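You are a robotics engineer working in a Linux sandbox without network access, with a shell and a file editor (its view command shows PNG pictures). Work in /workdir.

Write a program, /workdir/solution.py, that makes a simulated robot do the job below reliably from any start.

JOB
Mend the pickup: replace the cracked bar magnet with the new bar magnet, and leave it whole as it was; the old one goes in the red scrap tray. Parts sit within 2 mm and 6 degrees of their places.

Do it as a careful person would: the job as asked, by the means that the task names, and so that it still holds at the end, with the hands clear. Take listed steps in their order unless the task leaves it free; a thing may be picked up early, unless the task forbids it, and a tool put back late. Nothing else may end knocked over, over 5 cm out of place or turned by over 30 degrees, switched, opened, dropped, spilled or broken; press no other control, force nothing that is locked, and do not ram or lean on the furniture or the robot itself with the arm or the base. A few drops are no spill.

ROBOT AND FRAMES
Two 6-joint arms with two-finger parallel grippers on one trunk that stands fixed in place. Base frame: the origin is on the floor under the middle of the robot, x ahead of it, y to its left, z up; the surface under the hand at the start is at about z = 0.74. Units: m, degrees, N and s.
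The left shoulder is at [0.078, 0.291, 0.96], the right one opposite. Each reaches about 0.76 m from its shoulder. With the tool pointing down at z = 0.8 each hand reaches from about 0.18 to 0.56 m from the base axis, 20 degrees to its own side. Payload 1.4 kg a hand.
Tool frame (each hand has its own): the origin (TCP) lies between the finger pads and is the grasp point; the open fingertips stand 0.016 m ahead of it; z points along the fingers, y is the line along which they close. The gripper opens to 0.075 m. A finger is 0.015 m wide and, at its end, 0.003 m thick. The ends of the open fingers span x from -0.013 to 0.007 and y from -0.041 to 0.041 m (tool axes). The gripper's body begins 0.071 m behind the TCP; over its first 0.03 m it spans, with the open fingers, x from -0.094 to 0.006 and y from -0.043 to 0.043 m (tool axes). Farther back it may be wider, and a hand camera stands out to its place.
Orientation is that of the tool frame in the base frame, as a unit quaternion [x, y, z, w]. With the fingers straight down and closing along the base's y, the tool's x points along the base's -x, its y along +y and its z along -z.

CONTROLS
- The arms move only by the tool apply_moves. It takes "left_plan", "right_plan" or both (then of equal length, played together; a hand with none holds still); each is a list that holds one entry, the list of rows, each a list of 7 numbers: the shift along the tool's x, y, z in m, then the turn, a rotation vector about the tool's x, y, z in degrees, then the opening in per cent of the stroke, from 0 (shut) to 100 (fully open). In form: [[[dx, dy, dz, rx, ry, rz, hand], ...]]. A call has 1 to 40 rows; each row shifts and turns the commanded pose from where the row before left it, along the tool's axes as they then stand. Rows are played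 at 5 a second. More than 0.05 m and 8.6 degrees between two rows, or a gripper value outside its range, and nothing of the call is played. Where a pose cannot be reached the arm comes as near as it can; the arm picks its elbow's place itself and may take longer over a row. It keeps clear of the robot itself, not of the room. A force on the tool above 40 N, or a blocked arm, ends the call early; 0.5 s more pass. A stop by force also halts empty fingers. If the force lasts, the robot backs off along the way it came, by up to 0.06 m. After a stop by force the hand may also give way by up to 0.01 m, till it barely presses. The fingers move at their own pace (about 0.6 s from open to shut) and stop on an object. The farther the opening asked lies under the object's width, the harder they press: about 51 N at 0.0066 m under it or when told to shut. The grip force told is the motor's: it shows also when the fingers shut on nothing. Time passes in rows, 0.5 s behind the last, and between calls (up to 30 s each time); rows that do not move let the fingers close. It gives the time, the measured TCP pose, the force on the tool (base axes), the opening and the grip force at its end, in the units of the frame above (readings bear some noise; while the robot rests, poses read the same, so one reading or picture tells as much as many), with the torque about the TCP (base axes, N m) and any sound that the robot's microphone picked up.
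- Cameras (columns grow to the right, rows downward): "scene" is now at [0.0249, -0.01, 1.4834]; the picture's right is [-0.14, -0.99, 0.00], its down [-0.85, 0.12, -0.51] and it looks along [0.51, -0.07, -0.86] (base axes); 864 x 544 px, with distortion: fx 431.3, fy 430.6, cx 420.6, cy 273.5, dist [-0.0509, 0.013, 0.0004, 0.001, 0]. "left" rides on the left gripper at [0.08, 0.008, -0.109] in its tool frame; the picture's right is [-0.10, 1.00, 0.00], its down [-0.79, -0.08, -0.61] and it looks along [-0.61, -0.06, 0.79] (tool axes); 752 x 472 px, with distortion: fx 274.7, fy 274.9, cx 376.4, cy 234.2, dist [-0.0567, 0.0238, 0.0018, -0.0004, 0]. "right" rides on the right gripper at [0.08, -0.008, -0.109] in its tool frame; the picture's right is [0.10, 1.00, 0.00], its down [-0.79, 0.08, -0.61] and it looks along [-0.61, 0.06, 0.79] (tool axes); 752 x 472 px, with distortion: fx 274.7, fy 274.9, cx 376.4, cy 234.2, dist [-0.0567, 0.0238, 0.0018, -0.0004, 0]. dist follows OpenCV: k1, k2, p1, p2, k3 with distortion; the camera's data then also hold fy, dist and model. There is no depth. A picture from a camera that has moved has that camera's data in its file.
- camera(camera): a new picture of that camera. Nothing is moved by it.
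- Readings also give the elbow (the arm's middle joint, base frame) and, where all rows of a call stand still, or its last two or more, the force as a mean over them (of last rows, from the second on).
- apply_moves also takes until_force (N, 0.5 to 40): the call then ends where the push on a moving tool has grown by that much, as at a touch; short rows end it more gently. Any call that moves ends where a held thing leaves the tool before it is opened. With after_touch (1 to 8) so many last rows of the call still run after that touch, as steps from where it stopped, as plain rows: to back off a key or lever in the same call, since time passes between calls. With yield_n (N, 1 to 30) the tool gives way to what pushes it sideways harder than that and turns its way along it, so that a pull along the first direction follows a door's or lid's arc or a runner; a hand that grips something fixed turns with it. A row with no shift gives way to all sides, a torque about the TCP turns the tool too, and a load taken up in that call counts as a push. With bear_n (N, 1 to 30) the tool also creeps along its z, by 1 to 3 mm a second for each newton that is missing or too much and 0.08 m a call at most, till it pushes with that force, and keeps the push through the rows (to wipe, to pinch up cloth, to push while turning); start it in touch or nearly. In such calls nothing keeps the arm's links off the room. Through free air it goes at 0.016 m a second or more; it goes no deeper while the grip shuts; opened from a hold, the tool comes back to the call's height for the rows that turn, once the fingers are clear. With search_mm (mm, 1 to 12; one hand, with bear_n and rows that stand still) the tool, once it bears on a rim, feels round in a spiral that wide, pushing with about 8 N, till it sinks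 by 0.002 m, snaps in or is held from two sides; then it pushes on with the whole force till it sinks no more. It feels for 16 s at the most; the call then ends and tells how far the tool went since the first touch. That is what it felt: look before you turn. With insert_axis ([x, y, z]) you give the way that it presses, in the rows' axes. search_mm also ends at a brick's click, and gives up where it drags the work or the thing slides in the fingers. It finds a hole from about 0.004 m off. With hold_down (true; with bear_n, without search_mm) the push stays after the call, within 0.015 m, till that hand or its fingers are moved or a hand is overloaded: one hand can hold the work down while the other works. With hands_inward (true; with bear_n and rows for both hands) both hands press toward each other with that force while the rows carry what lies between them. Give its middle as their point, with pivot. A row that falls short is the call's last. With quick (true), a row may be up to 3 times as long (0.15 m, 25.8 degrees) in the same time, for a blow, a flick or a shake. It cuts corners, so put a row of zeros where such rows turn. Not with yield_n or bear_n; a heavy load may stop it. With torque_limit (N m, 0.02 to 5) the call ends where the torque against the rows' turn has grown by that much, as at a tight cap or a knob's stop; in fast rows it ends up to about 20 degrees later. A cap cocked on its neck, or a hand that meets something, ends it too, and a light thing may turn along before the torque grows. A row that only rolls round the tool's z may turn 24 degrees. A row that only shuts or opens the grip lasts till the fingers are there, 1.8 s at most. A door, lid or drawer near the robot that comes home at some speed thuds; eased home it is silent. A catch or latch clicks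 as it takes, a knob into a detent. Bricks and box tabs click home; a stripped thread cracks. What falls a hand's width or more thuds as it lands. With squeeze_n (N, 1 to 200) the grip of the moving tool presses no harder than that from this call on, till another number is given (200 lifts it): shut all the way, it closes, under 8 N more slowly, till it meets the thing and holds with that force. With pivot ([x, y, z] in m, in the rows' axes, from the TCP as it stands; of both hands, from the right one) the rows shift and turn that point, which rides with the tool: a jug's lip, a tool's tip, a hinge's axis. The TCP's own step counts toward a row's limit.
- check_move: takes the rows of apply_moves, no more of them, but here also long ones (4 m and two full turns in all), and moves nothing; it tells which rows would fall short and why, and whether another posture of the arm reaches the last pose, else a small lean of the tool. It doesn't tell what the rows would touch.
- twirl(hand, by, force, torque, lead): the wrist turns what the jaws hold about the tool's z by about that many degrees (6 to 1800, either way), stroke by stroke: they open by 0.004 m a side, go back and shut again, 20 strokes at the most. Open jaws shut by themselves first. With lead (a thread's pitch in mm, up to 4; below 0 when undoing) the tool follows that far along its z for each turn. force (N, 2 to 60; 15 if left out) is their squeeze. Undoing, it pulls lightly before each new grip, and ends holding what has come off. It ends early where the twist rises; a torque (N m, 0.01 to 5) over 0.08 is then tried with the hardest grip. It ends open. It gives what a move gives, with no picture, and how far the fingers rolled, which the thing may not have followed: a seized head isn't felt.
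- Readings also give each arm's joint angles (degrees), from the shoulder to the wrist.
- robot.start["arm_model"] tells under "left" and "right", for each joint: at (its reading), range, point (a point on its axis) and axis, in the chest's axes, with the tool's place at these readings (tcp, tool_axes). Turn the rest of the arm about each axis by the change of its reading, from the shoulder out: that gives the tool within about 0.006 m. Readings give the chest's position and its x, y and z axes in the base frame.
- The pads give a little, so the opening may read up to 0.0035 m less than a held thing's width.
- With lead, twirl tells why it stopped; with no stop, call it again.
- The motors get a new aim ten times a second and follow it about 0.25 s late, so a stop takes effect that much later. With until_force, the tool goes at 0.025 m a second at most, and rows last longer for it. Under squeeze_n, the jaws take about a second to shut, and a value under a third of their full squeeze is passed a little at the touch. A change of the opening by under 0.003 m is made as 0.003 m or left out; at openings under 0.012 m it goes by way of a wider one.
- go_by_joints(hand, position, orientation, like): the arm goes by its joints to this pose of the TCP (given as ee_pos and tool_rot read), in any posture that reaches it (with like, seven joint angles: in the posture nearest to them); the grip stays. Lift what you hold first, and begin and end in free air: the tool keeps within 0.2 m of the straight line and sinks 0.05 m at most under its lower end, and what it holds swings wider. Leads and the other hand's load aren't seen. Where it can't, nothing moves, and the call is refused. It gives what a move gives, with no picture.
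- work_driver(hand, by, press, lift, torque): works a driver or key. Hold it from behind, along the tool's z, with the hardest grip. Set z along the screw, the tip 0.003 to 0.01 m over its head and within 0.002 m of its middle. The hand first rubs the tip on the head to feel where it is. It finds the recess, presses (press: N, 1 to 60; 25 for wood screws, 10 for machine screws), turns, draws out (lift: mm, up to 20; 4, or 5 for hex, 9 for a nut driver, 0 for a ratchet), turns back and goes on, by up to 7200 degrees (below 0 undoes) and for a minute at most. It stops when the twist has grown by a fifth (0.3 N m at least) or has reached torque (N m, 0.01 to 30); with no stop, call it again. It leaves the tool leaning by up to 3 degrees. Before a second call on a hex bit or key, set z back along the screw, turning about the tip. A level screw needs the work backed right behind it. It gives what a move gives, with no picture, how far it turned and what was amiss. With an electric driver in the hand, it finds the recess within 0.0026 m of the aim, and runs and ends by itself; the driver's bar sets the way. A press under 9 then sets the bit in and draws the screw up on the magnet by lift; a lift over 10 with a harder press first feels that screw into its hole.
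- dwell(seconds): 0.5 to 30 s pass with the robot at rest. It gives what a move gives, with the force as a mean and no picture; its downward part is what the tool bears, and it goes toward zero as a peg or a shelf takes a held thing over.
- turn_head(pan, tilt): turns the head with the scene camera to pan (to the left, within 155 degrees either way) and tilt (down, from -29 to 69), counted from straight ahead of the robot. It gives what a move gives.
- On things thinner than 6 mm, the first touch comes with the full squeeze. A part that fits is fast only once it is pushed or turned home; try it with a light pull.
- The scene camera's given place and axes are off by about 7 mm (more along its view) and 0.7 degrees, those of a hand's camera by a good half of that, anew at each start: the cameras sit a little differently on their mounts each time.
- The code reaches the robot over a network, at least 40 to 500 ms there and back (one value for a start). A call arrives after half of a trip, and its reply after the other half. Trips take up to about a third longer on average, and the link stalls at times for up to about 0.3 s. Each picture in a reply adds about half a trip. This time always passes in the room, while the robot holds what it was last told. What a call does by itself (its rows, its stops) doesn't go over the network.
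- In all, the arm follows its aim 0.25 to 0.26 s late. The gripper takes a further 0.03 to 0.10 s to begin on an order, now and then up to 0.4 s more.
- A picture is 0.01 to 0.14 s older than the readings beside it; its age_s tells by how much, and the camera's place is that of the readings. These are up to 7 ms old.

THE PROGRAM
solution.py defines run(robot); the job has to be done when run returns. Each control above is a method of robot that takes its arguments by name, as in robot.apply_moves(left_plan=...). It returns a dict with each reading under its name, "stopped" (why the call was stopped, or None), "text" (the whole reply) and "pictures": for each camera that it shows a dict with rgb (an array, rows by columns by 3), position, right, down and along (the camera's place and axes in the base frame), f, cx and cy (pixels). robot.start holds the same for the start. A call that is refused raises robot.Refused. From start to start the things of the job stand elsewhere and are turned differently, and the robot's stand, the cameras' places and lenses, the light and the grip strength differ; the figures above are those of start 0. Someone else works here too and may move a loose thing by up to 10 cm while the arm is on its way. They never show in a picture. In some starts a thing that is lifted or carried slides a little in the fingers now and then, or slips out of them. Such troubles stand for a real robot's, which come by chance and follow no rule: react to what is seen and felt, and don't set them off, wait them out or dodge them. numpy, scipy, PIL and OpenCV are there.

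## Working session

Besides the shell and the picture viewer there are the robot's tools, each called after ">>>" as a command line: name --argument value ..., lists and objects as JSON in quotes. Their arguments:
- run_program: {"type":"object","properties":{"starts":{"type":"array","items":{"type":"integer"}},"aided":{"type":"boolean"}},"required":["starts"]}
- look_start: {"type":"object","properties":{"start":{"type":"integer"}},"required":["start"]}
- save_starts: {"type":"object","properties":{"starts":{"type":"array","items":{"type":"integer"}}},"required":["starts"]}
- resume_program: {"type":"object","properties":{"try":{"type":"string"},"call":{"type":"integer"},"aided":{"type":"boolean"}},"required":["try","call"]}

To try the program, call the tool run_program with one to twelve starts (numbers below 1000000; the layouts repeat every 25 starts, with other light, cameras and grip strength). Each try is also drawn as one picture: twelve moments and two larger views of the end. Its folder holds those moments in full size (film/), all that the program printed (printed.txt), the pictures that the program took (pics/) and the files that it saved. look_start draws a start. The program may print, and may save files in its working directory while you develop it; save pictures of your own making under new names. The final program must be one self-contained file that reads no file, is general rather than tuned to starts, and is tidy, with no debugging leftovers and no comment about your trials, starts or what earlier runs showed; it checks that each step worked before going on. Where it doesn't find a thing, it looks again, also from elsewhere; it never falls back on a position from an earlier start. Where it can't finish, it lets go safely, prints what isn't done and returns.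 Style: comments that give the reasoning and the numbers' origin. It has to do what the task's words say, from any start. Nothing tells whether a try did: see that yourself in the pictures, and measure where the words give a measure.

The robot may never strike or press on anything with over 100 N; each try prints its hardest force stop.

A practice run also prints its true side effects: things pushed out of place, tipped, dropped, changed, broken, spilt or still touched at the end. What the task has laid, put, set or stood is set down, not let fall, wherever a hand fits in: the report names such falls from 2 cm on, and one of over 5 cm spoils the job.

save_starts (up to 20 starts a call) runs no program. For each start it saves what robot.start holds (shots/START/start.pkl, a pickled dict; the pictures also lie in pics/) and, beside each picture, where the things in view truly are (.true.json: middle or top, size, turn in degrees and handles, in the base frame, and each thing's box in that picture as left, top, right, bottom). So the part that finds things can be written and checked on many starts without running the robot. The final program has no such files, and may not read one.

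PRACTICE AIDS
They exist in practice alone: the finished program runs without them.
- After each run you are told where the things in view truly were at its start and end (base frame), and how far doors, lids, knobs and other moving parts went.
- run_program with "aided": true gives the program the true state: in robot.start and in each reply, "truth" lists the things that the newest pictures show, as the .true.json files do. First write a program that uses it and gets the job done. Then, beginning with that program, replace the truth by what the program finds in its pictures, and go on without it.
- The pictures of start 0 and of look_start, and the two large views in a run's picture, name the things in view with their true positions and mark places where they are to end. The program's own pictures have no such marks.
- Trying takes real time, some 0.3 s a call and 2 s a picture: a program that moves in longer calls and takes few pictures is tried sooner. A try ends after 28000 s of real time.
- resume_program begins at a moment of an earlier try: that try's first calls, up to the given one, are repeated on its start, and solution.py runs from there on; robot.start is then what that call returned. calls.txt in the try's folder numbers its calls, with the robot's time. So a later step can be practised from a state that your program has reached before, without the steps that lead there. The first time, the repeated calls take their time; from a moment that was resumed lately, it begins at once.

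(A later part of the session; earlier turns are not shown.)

```bash
cd /workdir; cat src/c_pic.py src/d_arm.py
```

```text
# ---------------------------------------------------------------- finding a known shape in a picture

class Picture:
    """A picture, and the pose of its camera in the base frame."""

    def __init__(self, data, pose=None):
        self.rgb = cv2.GaussianBlur(data["rgb"].astype(np.float32), (0, 0), 0.6)
        # Grain is mostly one of brightness, so differences of colour count for more at an edge.
        self.vivid = self.rgb + 2 * (self.rgb - self.rgb.mean(2, keepdims=True))
        self.size = np.array(self.rgb.shape[1::-1])
        self.focal = np.array([data["f"], data["fy"]])
        self.centre = np.array([data["cx"], data["cy"]])
        self.dist = np.array(data["dist"], float)
        axes = Rotation.from_matrix(np.array([data["right"], data["down"], data["along"]]).T)
        self.pose = frame(data["position"], axes.as_rotvec()) if pose is None else pose
        self.in_front = []  # (shape, pose, margin) of things that may hide what is sought

    def move(self, pose):
        """The camera turned out to be at this pose; what is in front of it goes along."""
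        self.in_front = [(shape, pose @ inv(self.pose) @ place, margin) for shape, place, margin in self.in_front]
        self.pose = pose

    def project(self, pose, points):
        """The pixels of points that are given in the frame pose."""
        x, y, z = apply(inv(self.pose) @ pose, points).T
        x, y = x / np.maximum(z, 0.01), y / np.maximum(z, 0.01)
        k1, k2, p1, p2, k3 = self.dist
        r = x * x + y * y
        scale = 1 + r * (k1 + r * (k2 + r * k3))
        return np.c_[x * scale + 2 * p1 * x * y + p2 * (r + 2 * x * x),
                     y * scale + 2 * p2 * x * y + p1 * (r + 2 * y * y)] * self.focal + self.centre

    def on_level(self, pixels, z):
        """Where the rays of these pixels meet the height z, as x and y."""
        plain = (np.reshape(pixels, (-1, 1, 2)) - self.centre) / self.focal
        rays = cv2.undistortPoints(plain, np.eye(3), self.dist)[:, 0]
        rays = np.c_[rays, np.ones(len(rays))] @ self.pose[:3, :3].T
        eye = self.pose[:3, 3]
        return eye[:2] + rays[:, :2] * (z - eye[2]) / np.minimum(rays[:, 2:], -1e-3)

    def shows(self, pose, points):
        """Which points lie in the picture with nothing known in front of them."""
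        pixels = self.project(pose, points)
        seen = ((pixels > 3) & (pixels < self.size - 4)).all(1)
        for shape, place, margin in self.in_front:
            back = inv(place)
            seen &= ~shape.hides((back @ self.pose)[:3, 3], apply(back @ pose, points), margin)
        return seen

    def visible_edges(self, shape, pose):
        """The points and directions of the shape's edges that this camera sees."""
        eye = (inv(pose) @ self.pose)[:3, 3]
        view = eye - shape.points
        keep = np.flatnonzero((shape.face_a * view).sum(1) * (shape.face_b * view).sum(1) <= 0)
        keep = keep[~shape.hides(eye, shape.points[keep], -0.2 * MM)]
        keep = keep[self.shows(pose, shape.points[keep])]
        return shape.points[keep], shape.along[keep]

    def edge_normals(self, pose, points, along):
        pixels = self.project(pose, points)
        step = self.project(pose, points + 0.1 * MM * along) - pixels
        return pixels, step[:, ::-1] * (-1, 1) / (norm(step, axis=1)[:, None] + 1e-12)

    def colours(self, pixels):
        return cv2.remap(self.vivid, pixels.astype(np.float32), None, cv2.INTER_LINEAR,
                         borderMode=cv2.BORDER_REPLICATE)

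    def nearest_edges(self, pixels, normals, reach):
        """For each pixel the best edge within reach along its normal, and how clear it is (0 to 1)."""
        steps = np.arange(-reach - 1.5, reach + 1.51, 0.5)
        lines = pixels[:, None] + steps[:, None] * normals[:, None]
        beside = (normals[:, ::-1] * (-1, 1))[:, None]
        profile = sum(self.colours(lines + k * beside) for k in (-1, 0, 1)) / 3
        slope = norm(profile[:, 2:] - profile[:, :-2], axis=2)
        before, here, after, steps = slope[:, :-2], slope[:, 1:-1], slope[:, 2:], steps[2:-2]
        merit = ((here >= before) & (here > after)) * np.sqrt(here) * np.exp(-(steps / reach) ** 2)
        best = np.arange(len(pixels)), merit.argmax(1)
        a, b, c = before[best], here[best], after[best]
        offset = steps[best[1]] + 0.25 * (a - c) / np.minimum(a - 2 * b + c, -1e-6)  # top of a parabola
        clear = (merit[best] > 0) * np.clip((b - 4) / 16, 0, 1)  # grain reaches 4 grey levels a pixel
        return pixels + (clear > 0)[:, None] * offset[:, None] * normals, clear

    def fit(self, shape, pose, expected, doubt, reaches=(4, 2.5, 1.5, 1.5)):
        """Pull the shape's edges onto the picture's, held to the expected pose within its doubt.

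        Returns the pose and the share of the visible edges that then lie on an edge."""
        for reach in reaches:
            points, along = self.visible_edges(shape, pose)
            if len(points) < 15:
                return pose, 0.0
            pixels, normals = self.edge_normals(pose, points, along)
            found, clear = self.nearest_edges(pixels, normals, reach)

            def misfit(trial):
                return ((self.project(trial, points) - found) * normals).sum(1)

            error = misfit(pose)
            slopes = np.array([misfit(pose @ frame(d[:3], d[3:])) - error for d in 1e-5 * np.eye(6)]).T / 1e-5
            off, step = twist(inv(expected) @ pose), np.zeros(6)
            for _ in range(4):
                weight = clear / (1 + ((error + slopes @ step) / (0.3 * reach)) ** 2)
                step = -np.linalg.solve(slopes.T @ (slopes * weight[:, None]) + np.diag(doubt ** -2),
                                        slopes.T @ (weight * error) + off * doubt ** -2)
            pose = pose @ frame(step[:3], step[3:])
        return pose, float(np.mean(np.sqrt(clear) * np.exp(-(misfit(pose) / 0.8) ** 2)))

    def edge_maps(self):
        """How much of an edge there is near each pixel, for eight directions of its normal."""
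        dx, dy = (cv2.Sobel(self.vivid, cv2.CV_32F, i, 1 - i, scale=1 / 8) for i in (1, 0))
        xx, xy, yy = (dx * dx).sum(2), (dx * dy).sum(2), (dy * dy).sum(2)
        turns = np.arange(8, dtype=np.float32) * np.float32(np.pi / 8)
        across = [np.sqrt(np.abs(c * c * xx + 2 * c * s * xy + s * s * yy))
                  for c, s in zip(np.cos(turns), np.sin(turns))]
        pure = [np.maximum(across[k] - 1.5 * across[k - 4], 0) for k in range(8)]
        return np.array([cv2.GaussianBlur(p / (p + 8), (0, 0), 1.2) for p in pure])

    def locate(self, shape, expected, doubt, guesses=60):
        """Search for the shape within the doubt about the expected pose; returns what fit returns.

        Each guess at its pose is slid over the picture, and the best few are fitted. As the outline changes
        with the place, the later guesses are made round the best one so far."""
        points, along = self.visible_edges(shape, expected)
        if len(points) < 15:
            return expected, 0.0
        middle = points.mean(0)
        few = slice(None, None, 1 + len(points) // 150)
        points, along = points[few], along[few]
        # The shifts square to the line of sight that move the shape by one column and one row.
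        sight = (inv(expected) @ self.pose)[:3, 3] - middle
        rate = (self.project(expected, middle + MM * np.eye(3)) - self.project(expected, middle[None])).T / MM
        per_pixel = inv(np.vstack([rate, sight]))[:, :2]
        half = np.clip(3 * norm(rate * doubt[:3], axis=1), 3, 70).astype(int)
        pad = 140
        if not hasattr(self, "maps"):
            self.maps = np.pad(self.edge_maps(), ((0, 0), (pad, pad), (pad, pad)), constant_values=0.1)

        def slide(guess, half_u, half_v):
            pixels, normals = self.edge_normals(expected @ guess, points, along)
            u, v = (np.clip(pixels.round(), -60, self.size + 60).astype(int) + pad).T
            way = np.round(np.arctan2(normals[:, 1], normals[:, 0]) * 8 / np.pi).astype(int) % 8
            score = sum(self.maps[w, b - half_v:b + half_v + 1, a - half_u:a + half_u + 1]
                        for w, a, b in zip(way, u, v)) / len(u)
            shifts = np.stack(np.meshgrid(np.arange(-half_u, half_u + 1), np.arange(-half_v, half_v + 1)), -1)
            shifts = shifts @ per_pixel.T
            score = score - 0.002 * (((shifts + guess[:3, 3]) / doubt[:3]) ** 2).sum(2)
            best = np.unravel_index(score.argmax(), score.shape)
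            return score[best] - 0.002 * np.sum((twist(guess) / doubt)[3:] ** 2), frame(shifts[best]) @ guess

        ranked = [slide(np.eye(4), *half)]
        for k, step in enumerate(np.random.default_rng(0).normal(size=(2 * guesses, 6)) * doubt):
            near = k >= guesses
            start = ranked[k % 5][1] if near else np.eye(4)
            if near:
                step = step * 0.5
                step[:3] = sight * (step[:3] @ sight) / (sight @ sight)
            guess = start @ frame(middle + step[:3], step[3:]) @ frame(-middle)
            ranked = sorted([*ranked, slide(guess, *np.minimum(half, 15 if near else 70))], key=lambda entry: -entry[0])
        fits = [self.fit(shape, expected @ guess, expected, doubt) for _, guess in ranked[:2 + guesses // 15]]
        return max(fits, key=lambda f: f[1] - 0.003 * np.sum((twist(inv(expected) @ f[0]) / doubt) ** 2))


# ---------------------------------------------------------------- one arm

WRIST = np.array([-44, 0, -166]) * MM  # where the last two joints' axes meet, in the tool frame


def tool_pose(position, yaw, lean):
    """The tool pointing down, its camera toward the robot at yaw 0, leaning toward the camera by lean."""
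    return frame(position, (0, 0, yaw)) @ frame(turn=(0, np.pi - lean, 0))


class Arm:
    """Moves one arm smoothly, making up for its joints' friction, and looks through its camera."""

    # Half of each joint's dead band (degrees): so far its aim must lead before it follows.
    BAND = np.array([0.1, 0.95, 0.3, 0.2, 0.36, 0.32])

    def __init__(self, robot, hand):
        self.robot, self.hand = robot, hand
        start = robot.start
        model = start["arm_model"][hand]
        self.used = [k for k, axis in enumerate(model["axis"]) if norm(axis) > 0.5]  # of seven, one is a blank
        chest = np.array(start["chest axes"]).T
        self.model_angles, self.limits = (np.array(model[key])[self.used] for key in ("at", "range"))
        self.pivots = np.array(model["point"])[self.used] @ chest.T + start["chest position"]
        self.axes = np.array(model["axis"])[self.used] @ chest.T
        self.axes /= norm(self.axes, axis=1)[:, None]
        self.model_tool = frame(chest @ model["tcp"] + start["chest position"],
                                Rotation.from_matrix(chest @ np.array(model["tool_axes"]).T).as_rotvec())
        self.error = np.eye(4)  # shift, and turn about the TCP, from the read pose to the seen one
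        self.read(start)
        self.aim = self.angles.copy()  # the joint angles of the commanded pose
        self.lag = np.zeros(6)  # by how much the aim leads the joints in free air
        self.slack = np.zeros(6)  # where each joint stands in its dead band, from -1 to 1
        self.grip = 100.0
        self.mount = inv(self.reading) @ Picture(start["pictures"][hand]).pose
        self.mount_match = 0.0
        self.find_mount(start["pictures"][hand])

    def find_mount(self, data):
        """The camera sits some millimetres off its given place; the fingers in its picture tell where."""
        picture = Picture(data, self.mount)
        seen, match = picture.locate(fingers(self.opening), np.eye(4), spread(4, 4, 4, 0.4, 0.4, 0.4), 45)
        if match > self.mount_match:
            self.mount, self.mount_match = inv(seen) @ self.mount, match

    def forward(self, angles):
        """The tool's pose at these joint angles, and its Jacobian (per radian)."""
        moved, pivots, axes = np.eye(4), [], []
        for axis, pivot, angle in zip(self.axes, self.pivots, (angles - self.model_angles) * DEG):
            pivots.append(apply(moved, pivot))
            axes.append(moved[:3, :3] @ axis)
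            turn = frame(turn=axis * angle)
            turn[:3, 3] = pivot - turn[:3, :3] @ pivot
            moved = moved @ turn
        pose = moved @ self.model_tool
        return pose, np.r_[np.cross(axes, pose[:3, 3] - pivots).T, np.transpose(axes)]

    def solve(self, reading, angles):
        """Joint angles near the given ones at which the tool reads so; None if out of reach."""
        for _ in range(30):
            pose, jacobian = self.forward(angles)
            miss = np.r_[reading[:3, 3] - pose[:3, 3], twist(reading @ inv(pose))[3:]]
            if norm(miss) < 2e-5:
                return angles
            step = np.linalg.solve(jacobian.T @ jacobian + 1e-6 * np.eye(6), jacobian.T @ miss)
            angles = np.clip(angles + step / max(1, np.abs(step).max() / 0.4) / DEG, *self.limits.T)
        return None

    def reach(self, pose):
        """Joint angles for this true pose, from the elbow-up posture; None if out of reach."""
        reading = self.corrected(pose, -1)
        if norm(apply(reading, WRIST) - self.pivots[0]) > 0.62:  # more than the arm's links add up to
            return None
        return self.solve(reading, np.array([0.0, 20, 90, 60, 90, 0]))

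    def motor(self, angles):
        """The pose of the wrist's motor in the tool frame; it stays behind as the tool rolls."""
        return frame((WRIST[0], 0, 0), (0, 0, -angles[5] * DEG * (self.axes[5] @ self.model_tool[:3, 2])))

    def corrected(self, pose, sign=1):
        """A read pose as it truly is, or with sign -1 a true pose as it will read."""
        error = self.error if sign > 0 else frame(*-twist(self.error).reshape(2, 3))
        result = error @ pose
        result[:3, 3] = pose[:3, 3] + error[:3, 3]
        return result

    @property
    def pose(self):
        return self.corrected(self.reading)

    def learn_pose(self, pose, reading=None):
        """The tool was seen to be at this pose, at its present reading or at an earlier one."""
        reading = self.reading if reading is None else reading
        self.error = pose @ inv(reading)
        self.error[:3, 3] = pose[:3, 3] - reading[:3, 3]

    def read(self, reply):
        self.reply = reply
        self.opening = reply[self.hand + "_opening"]
        self.reading = frame(reply[self.hand + "_ee_pos"],
                             Rotation.from_quat(reply[self.hand + "_tool_rot"]).as_rotvec())
        rounded = np.array(reply[self.hand + "_joint angles"])[self.used]
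        exact = self.solve(self.reading, rounded)
        self.angles = rounded if exact is None else exact

    def play(self, aims, **options):
        """Play one row for each of these aims."""
        poses = [self.forward(angles)[0] for angles in [self.aim, *aims]]
        rows = [[*(twist(inv(a) @ b) / (1, 1, 1, DEG, DEG, DEG)).tolist(), self.grip]
                for a, b in zip(poses, poses[1:])]
        self.read(self.robot.apply_moves(**{self.hand + "_plan": [rows]}, **options))
        self.aim = aims[-1].copy()
        if self.reply["stopped"] or "out of reach" in self.reply["text"]:
            self.aim = self.angles + self.lag  # the robot has given up the rest of the command
            raise Trouble(f"the {self.hand} arm stopped: {self.reply['stopped'] or 'out of reach'}")

    def follow(self, waypoints, contact=False, lead=1.0):
        """Go along these joint angles, easing in and out, since an abrupt stop leaves the arm swinging.

        With contact, what the arm falls short by is put down to a touch and not to its own sag."""
        path = np.array([self.angles, *waypoints])
        poses = [self.forward(angles)[0] for angles in path]
        steps = np.array([twist(inv(a) @ b) for a, b in zip(poses, poses[1:])])
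        rows = np.max([norm(steps[:, :3], axis=1) / 0.018, norm(steps[:, 3:], axis=1) / (4 * DEG),
                       np.abs(np.diff(path, axis=0)).max(1) / 4], axis=0)
        marks = np.r_[0, np.cumsum(rows + 1e-6)]
        count = int(np.clip(marks[-1] + 5, 5, 38))
        eased = marks[-1] * (1 - np.cos(np.pi * np.arange(count + 1) / count)) / 2
        track = np.array([np.interp(eased, marks, column) for column in path.T]).T
        before, slack, aims = self.angles, self.slack, []
        for a, b in zip(track, track[1:]):
            # A joint that is to turn by 0.15 degrees gets its aim carried across the whole dead band.
            slack = np.clip(slack + np.clip((b - a) / 0.075, -1, 1), -1, 1)
            aims.append(b + self.lag + (slack - self.slack) * self.BAND * lead)
        self.play(aims + aims[-1:] * 2)
        lag = aims[-1] - track[-1] if contact else self.aim - self.angles
        within = np.clip(self.slack + (lag - self.lag) / (self.BAND * lead), -1, 1)
        moved = self.angles - before
        self.slack = np.where((np.abs(track - before).max(0) > 1) | contact, slack,
                              np.where(np.abs(moved) > 0.12, np.sign(moved), within))
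        self.lag = lag

    def line(self, start, goal, angles):
        """Joint angles along the straight way between two true poses; None if it leaves the reach."""
        turn = twist(inv(start) @ goal)[3:]
        count = 1 + int(max(norm(goal[:3, 3] - start[:3, 3]) / 0.01, norm(turn) / (10 * DEG)))
        way = []
        for share in np.arange(1, count + 1) / count:
            pose = start @ frame(turn=turn * share)
            pose[:3, 3] += share * (goal[:3, 3] - start[:3, 3])
            angles = self.solve(self.corrected(pose, -1), angles)
            if angles is None:
                return None
            way.append(angles)
        return way

    def move(self, goal, contact=False):
        way = self.line(self.pose, goal, self.angles)
        if way is None:
            raise Trouble(f"the {self.hand} arm does not reach {goal[:3, 3].round(3)}")
        self.follow(way, contact)

    def nudge(self, goal, contact=False, tilt=2 * DEG):
        """A small, exact step, for which the two stickiest joints stand still if the tool tilts no more for it."""
        pose, jacobian = self.forward(self.angles)
        goal = self.corrected(goal, -1)
        weight = np.array([1, 1, 0.5, 0.02, 0.02, 0.06])
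        miss = np.r_[goal[:3, 3] - pose[:3, 3], twist(goal @ inv(pose))[3:]] * weight
        jacobian = jacobian * weight[:, None]
        step = np.linalg.solve(jacobian.T @ jacobian + np.diag([1e-6, 1, 1e-6, 1e-6, 1, 1e-4]), jacobian.T @ miss)
        if norm((jacobian @ step - miss)[3:5]) / weight[3] > tilt:
            self.move(self.corrected(goal), contact)
        else:
            self.follow([self.angles + step / DEG], contact, lead=0.5)

    def touch(self, goal, depth):
        """Sink to the goal, and up to depth past it, until something bears the hand.

        Friction blurs both signs of a touch, the arm's falling short and the force, so both are asked for."""
        for past in np.arange(4 * MM, depth + 9 * MM, 4 * MM):
            self.nudge(raised(goal, -past), contact=True)
            short = self.pose[2, 3] - goal[2, 3] + past
            if short > 7 * MM or (short > 3 * MM and self.reply[self.hand + "_wrist_force"][2] > 3):
                return
        raise Trouble(f"the {self.hand} hand felt nothing under it")

    def relax(self):
        """Stop pressing: aim at where the hand is."""
        self.follow([self.angles], contact=True)

    def set_opening(self, opening, **options):
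        self.grip = float(np.clip(100 * opening / 0.075, 0, 100))
        self.play([self.aim], **options)

    def look(self):
        """A picture from the hand's camera, in which the fingers are known to be in the way."""
        picture = Picture(self.robot.camera(camera=self.hand)["pictures"][self.hand], self.pose @ self.mount)
        picture.in_front = [(fingers(self.opening), self.pose, 0.8 * MM)]
        return picture
```

```bash
cd /workdir; cat src/e_survey.py src/f_bench.py
```

```text
# ---------------------------------------------------------------- the table, seen from the head

class Survey:
    """A head-camera picture, sorted by colour and searched for things that lie on the table."""

    CELL = 2 * MM
    ORIGIN = np.array([0.05, -0.6])  # the map covers all that the arms can reach
    SIZE = (450, 650)

    def __init__(self, picture):
        self.picture = picture
        red, green, blue = cv2.split(cv2.GaussianBlur(picture.rgb, (0, 0), 0.7) + 4)
        warmth, light = np.log(2 * red / (green + blue)), red + green + blue
        # The teal table top fills most of the space before the robot; other colours are taken against it.
        ahead = picture.project(np.eye(4), np.mgrid[0.35:0.6:0.01, -0.25:0.25:0.01, TABLE:1].reshape(3, -1).T)
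        ahead = tuple(np.clip(ahead, 0, picture.size - 1).astype(int).T[::-1])
        warmth = warmth - np.percentile(warmth[ahead], 30)
        light = light / np.median(light[ahead][warmth[ahead] < 0.1])
        self.bare = (warmth < 0.15) & (light > 0.3) & (light < 1.7)  # grey lies at 0.3 and wood at 0.8
        top = cv2.convexHull(cv2.findNonZero(self.largest(self.bare).astype(np.uint8)))
        self.top = cv2.fillConvexPoly(np.zeros(light.shape, np.uint8), top, 1) > 0
        self.other = self.top & ~self.bare
        self.red = self.other & (warmth > 0.55) & (green < 1.3 * blue)
        self.pale = self.other & ~self.red & (light > 0.9)
        self.dark = self.other & (light < 0.9)
        self.dull = self.other & ~self.red
        self.unclaimed = np.ones(light.shape, bool)

    @staticmethod
    def largest(mask):
        mask = cv2.morphologyEx(mask.astype(np.uint8), cv2.MORPH_OPEN, np.ones((5, 5)))
        _, labels, stats, _ = cv2.connectedComponentsWithStats(mask, connectivity=4)
        return labels == 1 + stats[1:, cv2.CC_STAT_AREA].argmax()

    def from_above(self, mask, height=0.0):
        """A mask of the picture as a map (rows along x, columns along y) at a height over the table."""
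        cells = np.indices(self.SIZE).reshape(2, -1).T * self.CELL + self.ORIGIN
        pixels = self.picture.project(np.eye(4), np.c_[cells, np.full(len(cells), TABLE + height)])
        return cv2.remap(mask.astype(np.float32), pixels.reshape(*self.SIZE, 2).astype(np.float32), None,
                         cv2.INTER_LINEAR)

    def patches(self, mask, half_x, half_y, height, count):
        """The poses at which an oblong of this size is best filled by the mask, with bare table round it."""
        filled, bare = self.from_above(mask & self.unclaimed, height), self.from_above(self.bare, height)
        reach = int((np.hypot(half_x, half_y) + 0.02) / self.CELL)
        x, y = np.mgrid[-reach:reach + 1, -reach:reach + 1] * self.CELL
        best, yaws = np.zeros(self.SIZE), np.zeros(self.SIZE)
        for yaw in np.arange(-180, 0, 6) * DEG:
            out = np.maximum(np.abs(x * np.cos(yaw) + y * np.sin(yaw)) - half_x,
                             np.abs(y * np.cos(yaw) - x * np.sin(yaw)) - half_y)
            inside, around = out < 0, (out > 0.004) & (out < 0.014)
            score = (cv2.filter2D(filled, -1, inside / inside.sum())
                     * (0.2 + 0.8 * cv2.filter2D(bare, -1, around / around.sum())))
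            yaws[score > best] = yaw
            best = np.maximum(best, score)
        found = []
        while len(found) < count and best.max() > 0.25:
            cell = np.unravel_index(best.argmax(), self.SIZE)
            found.append((flat(*(self.ORIGIN + np.multiply(cell, self.CELL)), yaws[cell]), best.max()))
            cv2.circle(best, (int(cell[1]), int(cell[0])), int(half_x / self.CELL), 0, -1)
        return found

    def find(self, shape, mask, least=0.55):
        """The pose of the thing of this shape and colour, or None; its pixels then count as taken."""
        half_x, half_y, height = shape.size
        doubt = spread(8, 6, 0.5, 0.2, 0.2, 4)
        if shape is LEAFLET:  # only the strip along its front foot lies near the table
            half_y, height, doubt = 0.02, 0, spread(12, 12, 5, 0.4, 0.4, 2)
        best, best_merit = None, 0
        for pose, fill in self.patches(mask, half_x, half_y, min(height, 0.03) / 2, 3):
            if pose[:2, 1] @ pose[:2, 3] < 0:  # y is to point away from the robot
                pose = pose @ frame(turn=(0, 0, np.pi))
            pose, match = self.picture.locate(shape, pose, doubt, 30)
            if match > least and match * fill > best_merit:
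                best, best_merit = flat(*pose[:2, 3], heading(pose)), match * fill
        if best is not None:
            self.claim(shape, best)
        return best

    def claim(self, shape, pose):
        outline = cv2.convexHull(self.picture.project(pose, shape.corners).round().astype(np.int32))
        taken = cv2.fillConvexPoly(np.zeros(self.bare.shape, np.uint8), outline, 1)
        self.unclaimed &= cv2.dilate(taken, np.ones((3, 3))) == 0


# ---------------------------------------------------------------- what is where, and how to get at it

CRACKED, NEW = "cracked magnet", "new magnet"
SHAPES = {"leaflet": LEAFLET, "tray": TRAY, "rest": REST, "sill": SILL, 
          "cover": COVER, "bobbin": BOBBIN, CRACKED: MAGNET, NEW: MAGNET}


class Grasp:
    """One way to hold a part: with which arm, and the tool's pose in the part's frame."""

    # How high over a part's underside the fingertips stay: they go right down for the thin magnet,
    # and for the bobbin, so as to hold both its flanges.
    TIPS = {MAGNET: 0, BOBBIN: 0, COVER: 6 * MM}

    def __init__(self, arm, shape, quarter, lean):
        self.arm, self.shape, self.lean, self.by_ends = arm, shape, lean, quarter % 2 == 1
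        # A fingertip's lowest corner lies 16 mm ahead of the TCP and 6.4 mm toward the camera.
        height = self.TIPS[shape] + 16 * MM * np.cos(lean) + 6.4 * MM * np.sin(lean)
        self.pose = frame(turn=(0, 0, quarter * np.pi / 2)) @ tool_pose((-10 * MM * np.sin(lean), 0, height), 0, lean)
        self.width = 2 * shape.size[0 if self.by_ends else 1]
        # Round the magnet the fingers open only so far that their tips stay over the 30 mm baseplate.
        self.opening = self.width + (9 if shape is MAGNET else 14) * MM
        # Flat pads leave a part free only to slide along them and to turn about their common axis.
        self.slide = spread(0.25, 1.5, 1.5, 1.5, 0.4, 0.4) if self.by_ends else spread(1.5, 0.25, 1.5, 0.4, 1.5, 0.4)
        self.outline = whole_hand(self.opening).points[::4]


class Bench:
    """The places of all things, and plans to move a part among them."""

    def __init__(self, arms):
        self.arms = arms
        self.place = {}
        self.seated = [CRACKED, "bobbin", "cover"]  # the parts in the pickup, from the bottom up
        self.room = None  # a map of how far the bare table reaches round each spot
        self.grasps = {shape: [Grasp(arm, shape, quarter, lean * DEG) for arm in arms
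                               for quarter in range(0, 4, 1 if shape is MAGNET else 2) for lean in range(10, 41, 5)]
                       for shape, _ in LAYERS}

    def shape(self, name):
        return PICKUP[len(self.seated)] if name == "pickup" else SHAPES[name]

    def seat(self, name):
        return raised(self.place["pickup"], dict(LAYERS)[SHAPES[name]])

    def in_tray(self, pose):
        return bool((np.abs((inv(self.place["tray"]) @ pose)[:2, 3]) < TRAY.size[:2]).all())

    def over_pickup(self, pose):
        return bool((np.abs((inv(self.place["pickup"]) @ pose)[:2, 3]) < PICKUP[0].size[:2]).all())

    def others(self, *names):
        """The shape and pose of each thing but the named ones; seated parts count with the pickup."""
        return [(self.shape(name), pose) for name, pose in self.place.items()
                if name not in names and name not in self.seated]

    def gap(self, points, *names):
        """The least distance of these points from the things but the named ones."""
        return min(shape.distance(apply(inv(pose), points)) for shape, pose in self.others(*names))

    def effort(self, name, grasp, pose):
        """How awkward it is to take or leave the part at this pose; infinite if it cannot be done."""
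        tool = pose @ grasp.pose
        angles = grasp.arm.reach(tool)
        nested = self.over_pickup(pose)
        if angles is None or (nested and grasp.by_ends):
            return np.inf
        spare = np.abs(grasp.arm.limits - angles[:, None]).min()
        outline = apply(tool, grasp.outline)
        motor = apply(tool @ grasp.arm.motor(angles), MOTOR.points[::4])
        gap = min(self.gap(outline[outline[:, 2] > pose[2, 3] + 4 * MM], name, "pickup" if nested else name),
                  # The wrist also has to get there from above, and its place is known less well.
                  self.gap(np.r_[motor, motor + (0, 0, 0.05)], name) - 0.012)
        # The hand's seen pose may yet differ by some degrees and millimetres from the planned one.
        if spare < 8 or angles[2] < 33 or gap < 5 * MM:
            return np.inf
        # An elbow that is bent by less than 55 degrees moves the hand unevenly.
        return (max(grasp.lean / DEG / 10, grasp.lean / DEG / 3 - 7) + max(0, 55 - angles[2]) / 4 + max(0, 20 - spare) / 4
                + max(0, 0.02 - gap) / (3 * MM) + 3 * grasp.by_ends)

    def options(self, name, poses, grasps=None):
        """For each grasp that serves at one of these poses: the least effort, and that pose; easiest first."""
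        found = {}
        for grasp in self.grasps[SHAPES[name]] if grasps is None else grasps:
            effort, pose = min(((self.effort(name, grasp, pose), pose) for pose in poses), key=lambda e: e[0])
            if effort < np.inf:
                found[grasp] = effort, pose
        return dict(sorted(found.items(), key=lambda item: item[1][0]))

    def free_spots(self, name, near, yaw, apart=10):
        """Poses on the table that leave room for the fingers round the part, the nearest first.

        They lie so many cells of the map apart."""
        shape = SHAPES[name]
        rim = apply(frame(turn=(0, 0, yaw)), ring(*shape.size[:2] / MM, 3, shape.size[1] / MM))
        rim = np.r_[rim, (rim + np.roll(rim, 1, 0)) / 2]
        cells = np.argwhere(self.room[::apart, ::apart] > 0.036) * apart * Survey.CELL + Survey.ORIGIN
        for x, y in cells[norm(cells - near, axis=1).argsort()]:
            points = rim + (x, y, TABLE)
            room = self.room[tuple(((points[:, :2] - Survey.ORIGIN) / Survey.CELL).astype(int).T)]
            if room.min() > 0.03 and self.gap(points, name) > (0.028 if shape is MAGNET else 0.035):
                yield flat(x, y, yaw)

    def plan(self, name, target, held=None):
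        """The grasp and the goal for moving a part to the "pickup", the "tray" or the "table".

        Where no grasp serves well at both ends, the goal is a spot on the table from which one does."""
        pose = self.place[name]
        takes = {held: (0, pose)} if held else self.options(name, [pose])
        if target == "pickup":  # only the magnet is the same either way round
            goals = [self.seat(name) @ frame(turn=(0, 0, a)) for a in ((0, np.pi) if name == NEW else (0,))]
        elif target == "tray":
            goals = [raised(self.place["tray"], 4 * MM) @ frame(turn=(0, 0, a)) for a in np.arange(8) * np.pi / 4]
        else:  # toward the arm's own side, so that the middle stays free for passing things between the hands
            near = pose[:2, 3] + (-0.08, 0.12 if all(g.arm.hand == "left" for g in list(takes)[:1]) else -0.12)
            goals = list(islice((spot for spot in self.free_spots(name, near, heading(pose))
                                 if any(self.effort(name, grasp, spot) < 5 for grasp in takes)), 6))
        leaves = self.options(name, goals) if goals else {}
        plans = [(takes[grasp][0] + leaves[grasp][0], grasp, leaves[grasp][1]) for grasp in takes if grasp in leaves]
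        if not any(effort < 9 for effort, _, _ in plans):
            plans += self.relays(name, takes, leaves)
        if not plans:
            raise Trouble(f"neither hand can bring the {name} to the {target}")
        return min(plans, key=lambda plan: plan[0])[1:]

    def relays(self, name, takes, leaves):
        """Plans that lay the part down on the way, where both arms reach well, to take it anew."""
        takes, leaves = ({grasp: options[grasp][0] for grasp in list(options)[:8]} for options in (takes, leaves))
        plans = []
        for yaw in np.arange(8) * np.pi / 4:
            for spot in islice(self.free_spots(name, np.array([0.38, 0.0]), yaw, 15), 12):
                there = self.options(name, [spot], [*takes, *leaves])
                onward = min((leaves[grasp] + there[grasp][0] for grasp in leaves if grasp in there), default=None)
                plans += [(takes[grasp] + there[grasp][0] + onward, grasp, spot)
                          for grasp in takes if grasp in there and onward is not None]
        return plans

    def route(self, arm, goal, outline, *names):
        """The ways up, across and down to the goal, as low as the things in between allow."""
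        for height in np.arange(0.02, 0.25, 0.01):
            start, end = (raised(pose, max(0, TABLE + height - apply(pose, outline)[:, 2].min()))
                          for pose in (arm.pose, goal))
            up, last = arm.line(arm.pose, start, arm.angles), arm.reach(end)
            down = None if up is None or last is None else arm.line(end, goal, last)
            if down is None:
                continue
            across = np.linspace(up[-1], last, 2 + int(np.abs(last - up[-1]).max() / 2))
            swept = np.vstack([apply(arm.corrected(arm.forward(angles)[0]),
                                     np.r_[outline, apply(arm.motor(angles), MOTOR.points[::4])]) for angles in across])
            # On its way the arm strays by up to about a centimetre.
            if swept[:, 2].min() > TABLE + 0.015 and self.gap(swept[swept[:, 2] < TABLE + 0.3], *names) > 0.015:
                return [way for way in (up, across, down) if len(way) > 1]
        raise Trouble(f"there is no clear way for the {arm.hand} hand")
```

```bash
cd /workdir; cat src/g_job.py
```

```text
# ---------------------------------------------------------------- the job

SQUEEZE = 20  # N: holds the cover against its snap, and is gentle on the winding and the cracked magnet
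FAR = spread(10, 10, 8, 2.5, 2.5, 3)  # how far a thing may be from where a hand expects it after a long move
NEAR = spread(2.5, 2.5, 2.5, 1, 1, 1)  # and after a short one


class Job:
    def __init__(self, robot):
        self.robot = robot
        self.arms = [Arm(robot, "left"), Arm(robot, "right")]
        self.bench = Bench(self.arms)
        self.held = None  # the name of the part in a hand, its grasp, and its pose in the tool frame

    # ------------------------------------------------------------ getting about

    @staticmethod
    def aside(arm):
        """Where an arm is out of the head's view of the table, and out of the other arm's way."""
        return tool_pose((0.21, 0.33 if arm.hand == "left" else -0.33, 1.0), 0, 10 * DEG)

    def withdraw(self, arm):
        if norm((inv(self.aside(arm)) @ arm.pose)[:3, 3]) > 0.05:
            self.travel(arm, self.aside(arm))

    def travel(self, arm, goal):
        outline, names = whole_hand(arm.opening).points[::4], []
        if self.held:
            name, _, hold = self.held
            outline, names = np.r_[outline, apply(hold, SHAPES[name].points[::2])], [name]
        for way in self.bench.route(arm, goal, outline, *names):
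            arm.follow(way)

    # ------------------------------------------------------------ looking

    def head_views(self):
        """Surveys of the table: straight on, and then from other angles for as long as they are asked for."""
        for pan, tilt in [(3, 56), (15, 50), (-12, 62)]:
            self.robot.turn_head(pan=pan, tilt=tilt)
            view = Survey(Picture(self.robot.camera(camera="scene")["pictures"]["scene"]))
            for arm in self.arms:
                view.claim(whole_hand(arm.opening + 0.03), arm.pose)
                view.claim(MOTOR, arm.pose @ arm.motor(arm.angles))
            yield view

    def survey(self):
        """Find all things with the head's camera."""
        bench = self.bench
        for view in self.head_views():
            found = {}
            if "pickup" in bench.place:  # its board is screwed to the table
                view.claim(bench.shape("pickup"), bench.place["pickup"])
            else:
                found["pickup"] = view.find(bench.shape("pickup"), view.dull)
            for name, mask in [("leaflet", view.other), ("tray", view.red), ("rest", view.pale),
                               ("cover", view.pale), ("bobbin", view.dark), (NEW, view.dark), (CRACKED, view.dull)]:
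                if name not in bench.seated and not (name == CRACKED and self.scrapped()):
                    found[name] = view.find(SHAPES[name], mask)
            for name, pose in found.items():
                if pose is not None:
                    if name in bench.place and pose[:2, 0] @ bench.place[name][:2, 0] < 0 and name != "leaflet":
                        pose = pose @ frame(turn=(0, 0, np.pi))
                    bench.place[name] = pose
            bare = cv2.morphologyEx(view.from_above(view.bare), cv2.MORPH_CLOSE, np.ones((4, 4))) > 0.5
            bench.room = cv2.distanceTransform(np.pad(bare, 1).astype(np.uint8), cv2.DIST_L2, 5)[1:-1, 1:-1] * view.CELL
            missing = [name for name, pose in found.items() if pose is None]
            if not missing:
                for name in bench.seated:
                    bench.place[name] = bench.seat(name)
                if "sill" not in bench.place:
                    bench.place["sill"] = view.picture.locate(SILL, bench.place["pickup"],
                                                              spread(6, 6, 2, 0.3, 0.3, 1), 15)[0]
                return
        raise Trouble("the head's camera does not find the " + ", ".join(missing))

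    def scrapped(self):
        return CRACKED in self.bench.place and self.bench.in_tray(self.bench.place[CRACKED])

    def sight(self, arm, picture, name, doubt):
        """Find a thing that lies level in a hand's picture, and learn from it how the hand truly stands."""
        shape, expected = self.bench.shape(name), self.bench.place[name]
        if shape is MAGNET:  # too small to tell the hand's tilt
            doubt = doubt * (1, 1, 1, 0.05, 0.05, 1)
        pose, match = picture.locate(shape, expected, doubt, 100 if doubt[0] > 5 * MM else 10)
        if match < 0.62:  # right fits mostly reach this; wrong ones stay under it
            pose, match = max((pose, match), picture.locate(shape, expected, 2 * doubt, 200), key=lambda f: f[1])
        if match < 0.48:
            raise Trouble(f"the {arm.hand} hand does not see the {name} where it was")
        if name != "pickup":  # only the pickup is fixed
            self.bench.place[name] = flat(*pose[:2, 3], heading(pose), expected[2, 3])
        arm.learn_pose(self.bench.place[name] @ inv(pose) @ arm.pose)
        picture.move(arm.pose @ arm.mount)

    def see_held(self, arm, slides=(1, 3)):
        """A picture from the hand that holds a part, with the part's place in the fingers checked.

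        The baseplate mirrors the part, so a new place has to fit clearly better than the old one."""
        name, grasp, hold = self.held
        picture, pose = arm.look(), arm.pose @ hold
        match = picture.fit(grasp.shape, pose, pose, 0.02 * NEAR, (1.5,))[1]
        for size in slides:
            slid, better = picture.locate(grasp.shape, arm.pose @ hold, size * grasp.slide, 15 * size)
            if better > match + 0.07:
                pose, match = slid, better
        if match < 0.35 or abs(arm.opening - grasp.width) > 4 * MM:
            raise Trouble(f"the {name} is not in the fingers as it should be")
        self.held = name, grasp, inv(arm.pose) @ pose
        picture.in_front.append((grasp.shape, pose, 1 * MM))
        return picture

    # ------------------------------------------------------------ fine work

    @staticmethod
    def steer(arm, look, height, aside, above):
        """Bring the hand to a height over the pose that look() gives, to within so much aside and above."""
        for _ in range(12):
            goal = look()
            miss = goal[:3, 3] + (0, 0, height) - arm.pose[:3, 3]
            turn = twist(goal @ inv(arm.pose))[3:]
            # A turn about the upright counts by what it does to a part's ends, 30 mm out.
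            if norm(miss[:2]) + 0.03 * abs(turn[2]) < aside and abs(miss[2]) < above and norm(turn) < 3 * DEG:
                return goal
            if norm(miss) > 0.02:
                arm.move(raised(goal, height))
            else:
                arm.nudge(raised(goal, height))
        raise Trouble(f"the {arm.hand} hand does not settle over its goal")

    def pick(self, name, grasp):
        arm, bench = grasp.arm, self.bench
        mark = "pickup" if name in bench.seated else name

        def look(doubt=NEAR):
            self.sight(arm, arm.look(), mark, doubt)
            return bench.place[name] @ grasp.pose

        clear = grasp.shape.size[2] - Grasp.TIPS[grasp.shape]  # so far up, the fingertips pass over the part
        arm.set_opening(grasp.opening)
        self.travel(arm, raised(bench.place[name] @ grasp.pose, clear + 0.045))
        arm.move(raised(look(FAR), clear + 0.012))
        goal = self.steer(arm, look, clear + 8 * MM, 2.5 * MM, 7 * MM)
        if grasp.shape is MAGNET or (grasp.shape is BOBBIN and name not in bench.seated):
            arm.touch(self.steer(arm, look, 5 * MM, 1.8 * MM, 4 * MM), 8 * MM)
        else:
            arm.nudge(goal)
            self.steer(arm, look, -MM, 2 * MM, 1.5 * MM)
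        arm.set_opening(0, squeeze_n=SQUEEZE)
        arm.relax()
        if abs(arm.opening - grasp.width) > 4 * MM:
            raise Trouble(f"the fingers missed the {name}")
        # Fingertips that stand on the table are level with the part's underside; one picture tells that badly.
        doubt = grasp.slide * (2, 2, 0.3 if grasp.shape is MAGNET and mark == name else 1.5, 1, 1, 1)
        pose = arm.look().locate(grasp.shape, arm.pose @ inv(grasp.pose), doubt, 40)[0]
        self.held = name, grasp, inv(arm.pose) @ pose
        if name in bench.seated:
            bench.seated.remove(name)
        # Straight up until the part is over the pins, 44 mm high; from the table, just off it.
        arm.move(raised(arm.pose, max(0.02, TABLE + 0.06 - bench.place[name][2, 3] if mark == "pickup" else 0)))
        self.see_held(arm)

    def let_go(self):
        name, grasp, hold = self.held
        arm = grasp.arm
        arm.relax()
        self.bench.place[name] = arm.pose @ hold
        arm.set_opening(grasp.opening)
        self.held = None

    def lay_down(self, goal):
        """Set the held part down on the table or in the tray."""
        name, grasp, _ = self.held
        arm, bench = grasp.arm, self.bench
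        if bench.in_tray(goal):
            within = inv(bench.place["tray"]) @ goal
            self.travel(arm, raised(goal, 0.045) @ inv(self.held[2]))
            self.sight(arm, self.see_held(arm), "tray", FAR)
            goal = bench.place["tray"] @ within
            arm.move(raised(goal, 0.015) @ inv(self.held[2]))
        else:
            self.travel(arm, raised(goal, 0.02) @ inv(self.held[2]))
            self.see_held(arm)
        arm.nudge(raised(goal, 6 * MM) @ inv(self.held[2]))
        arm.touch(goal @ inv(self.held[2]), 0.02)
        self.let_go()
        pose = bench.place[name]
        bench.place[name] = flat(*pose[:2, 3], heading(pose), goal[2, 3])
        arm.move(raised(arm.pose, grasp.shape.size[2] + 0.02))
        self.sight(arm, arm.look(), name, FAR)

    def insert(self, seat):
        """Lower the held part into its seat in the pickup."""
        name, grasp, _ = self.held
        arm, bench = grasp.arm, self.bench

        def look(doubt=NEAR):
            self.sight(arm, self.see_held(arm, (1,) if doubt is NEAR else (1, 3)), "pickup", doubt)
            return seat @ inv(self.held[2])

        # How high over its seat a part first meets what guides it: the spacers, the pins, the bobbin.
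        entry = {MAGNET: 6.5 * MM, BOBBIN: 8 * MM, COVER: 18.6 * MM}[grasp.shape]
        self.travel(arm, raised(seat, entry + 0.03) @ inv(self.held[2]))
        arm.move(raised(look(FAR), entry + 0.012))
        self.steer(arm, look, entry + 5 * MM, 1.5 * MM, 4 * MM)
        for _ in range(5):
            goal = self.steer(arm, look, entry + 2.5 * MM, 0.7 * MM, 1.8 * MM)
            arm.touch(goal, 8 * MM)
            look()
            heights = self.heights(name, arm.pose @ self.held[2])
            if heights.max() < (6 * MM if name == "cover" else 2.4 * MM):
                break
            arm.nudge(raised(arm.pose, entry + 3 * MM - heights.min()))
        else:
            raise Trouble(f"the {name} does not go into its seat")
        if name == "cover":
            self.press_home(arm)
        self.let_go()
        bench.seated.append(name)
        bench.place[name] = seat
        arm.move(raised(arm.pose, grasp.shape.size[2] + 0.02))
        self.sight(arm, arm.look(), "pickup", NEAR * 2)

    def heights(self, name, pose):
        """How high the corners of a part's underside are over its seat."""
        corners = ring(*SHAPES[name].size[:2] / MM, 0)
        return apply(inv(self.bench.seat(name)) @ pose, corners)[:, 2]

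    def press_home(self, arm):
        down = (inv(arm.pose)[:3, :3] @ (0, 0, -1)).tolist()
        arm.play([arm.aim] * 20, bear_n=10, insert_axis=down)

    # ------------------------------------------------------------ the order of work

    def next_step(self):
        """The part to move next and where to, or None when all is done."""
        seated, whole = self.bench.seated, [NEW, "bobbin", "cover"]
        if seated != whole[:len(seated)]:
            return seated[-1], "tray" if seated[-1] == CRACKED else "table"
        if not self.scrapped():
            return CRACKED, "tray"
        return (whole[len(seated)], "pickup") if seated != whole else None

    def begin(self):
        """Take the arms aside, survey the table, and learn from the first pictures how the hands stand."""
        pictures = [Picture(self.robot.start["pictures"][arm.hand], arm.pose @ arm.mount) for arm in self.arms]
        starts = [arm.reading for arm in self.arms]
        for arm in self.arms:
            arm.follow([arm.reach(self.aside(arm))])
        self.survey()
        for arm, picture, start in zip(self.arms, pictures, starts):
            picture.in_front = [(fingers(arm.opening), start, 2 * MM)]
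            pose, match = picture.locate(PICKUP[3], self.bench.place["pickup"], spread(20, 20, 20, 3.5, 3.5, 3.5), 120)
            if match > 0.6:
                arm.learn_pose(self.bench.place["pickup"] @ inv(pose) @ start, start)

    def transfer(self, name, target):
        grasp, goal = self.bench.plan(name, target)
        for arm in self.arms:
            if arm is not grasp.arm:
                self.withdraw(arm)
        self.pick(name, grasp)
        if self.bench.over_pickup(goal):
            self.insert(goal)
        else:
            self.lay_down(goal)

    def recover(self):
        if self.held:
            name, grasp, _ = self.held
            grasp.arm.play([grasp.arm.aim] * 4)
            if abs(grasp.arm.opening - grasp.width) < 4 * MM:
                self.lay_down(self.bench.plan(name, "table", grasp)[1])
            self.held = None
        for arm in self.arms:
            if arm.pose[2, 3] < TABLE + 0.1:
                arm.move(raised(arm.pose, TABLE + 0.12 - arm.pose[2, 3]))
            self.withdraw(arm)
        self.survey()

    def work(self):
        self.begin()
        troubles = 0
        while (step := self.next_step()) and troubles < 3:
            try:
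                self.transfer(*step)
            except Trouble:
                troubles += 1
                self.recover()
        for arm in self.arms:
            self.withdraw(arm)


def run(robot):
    Job(robot).work()
```

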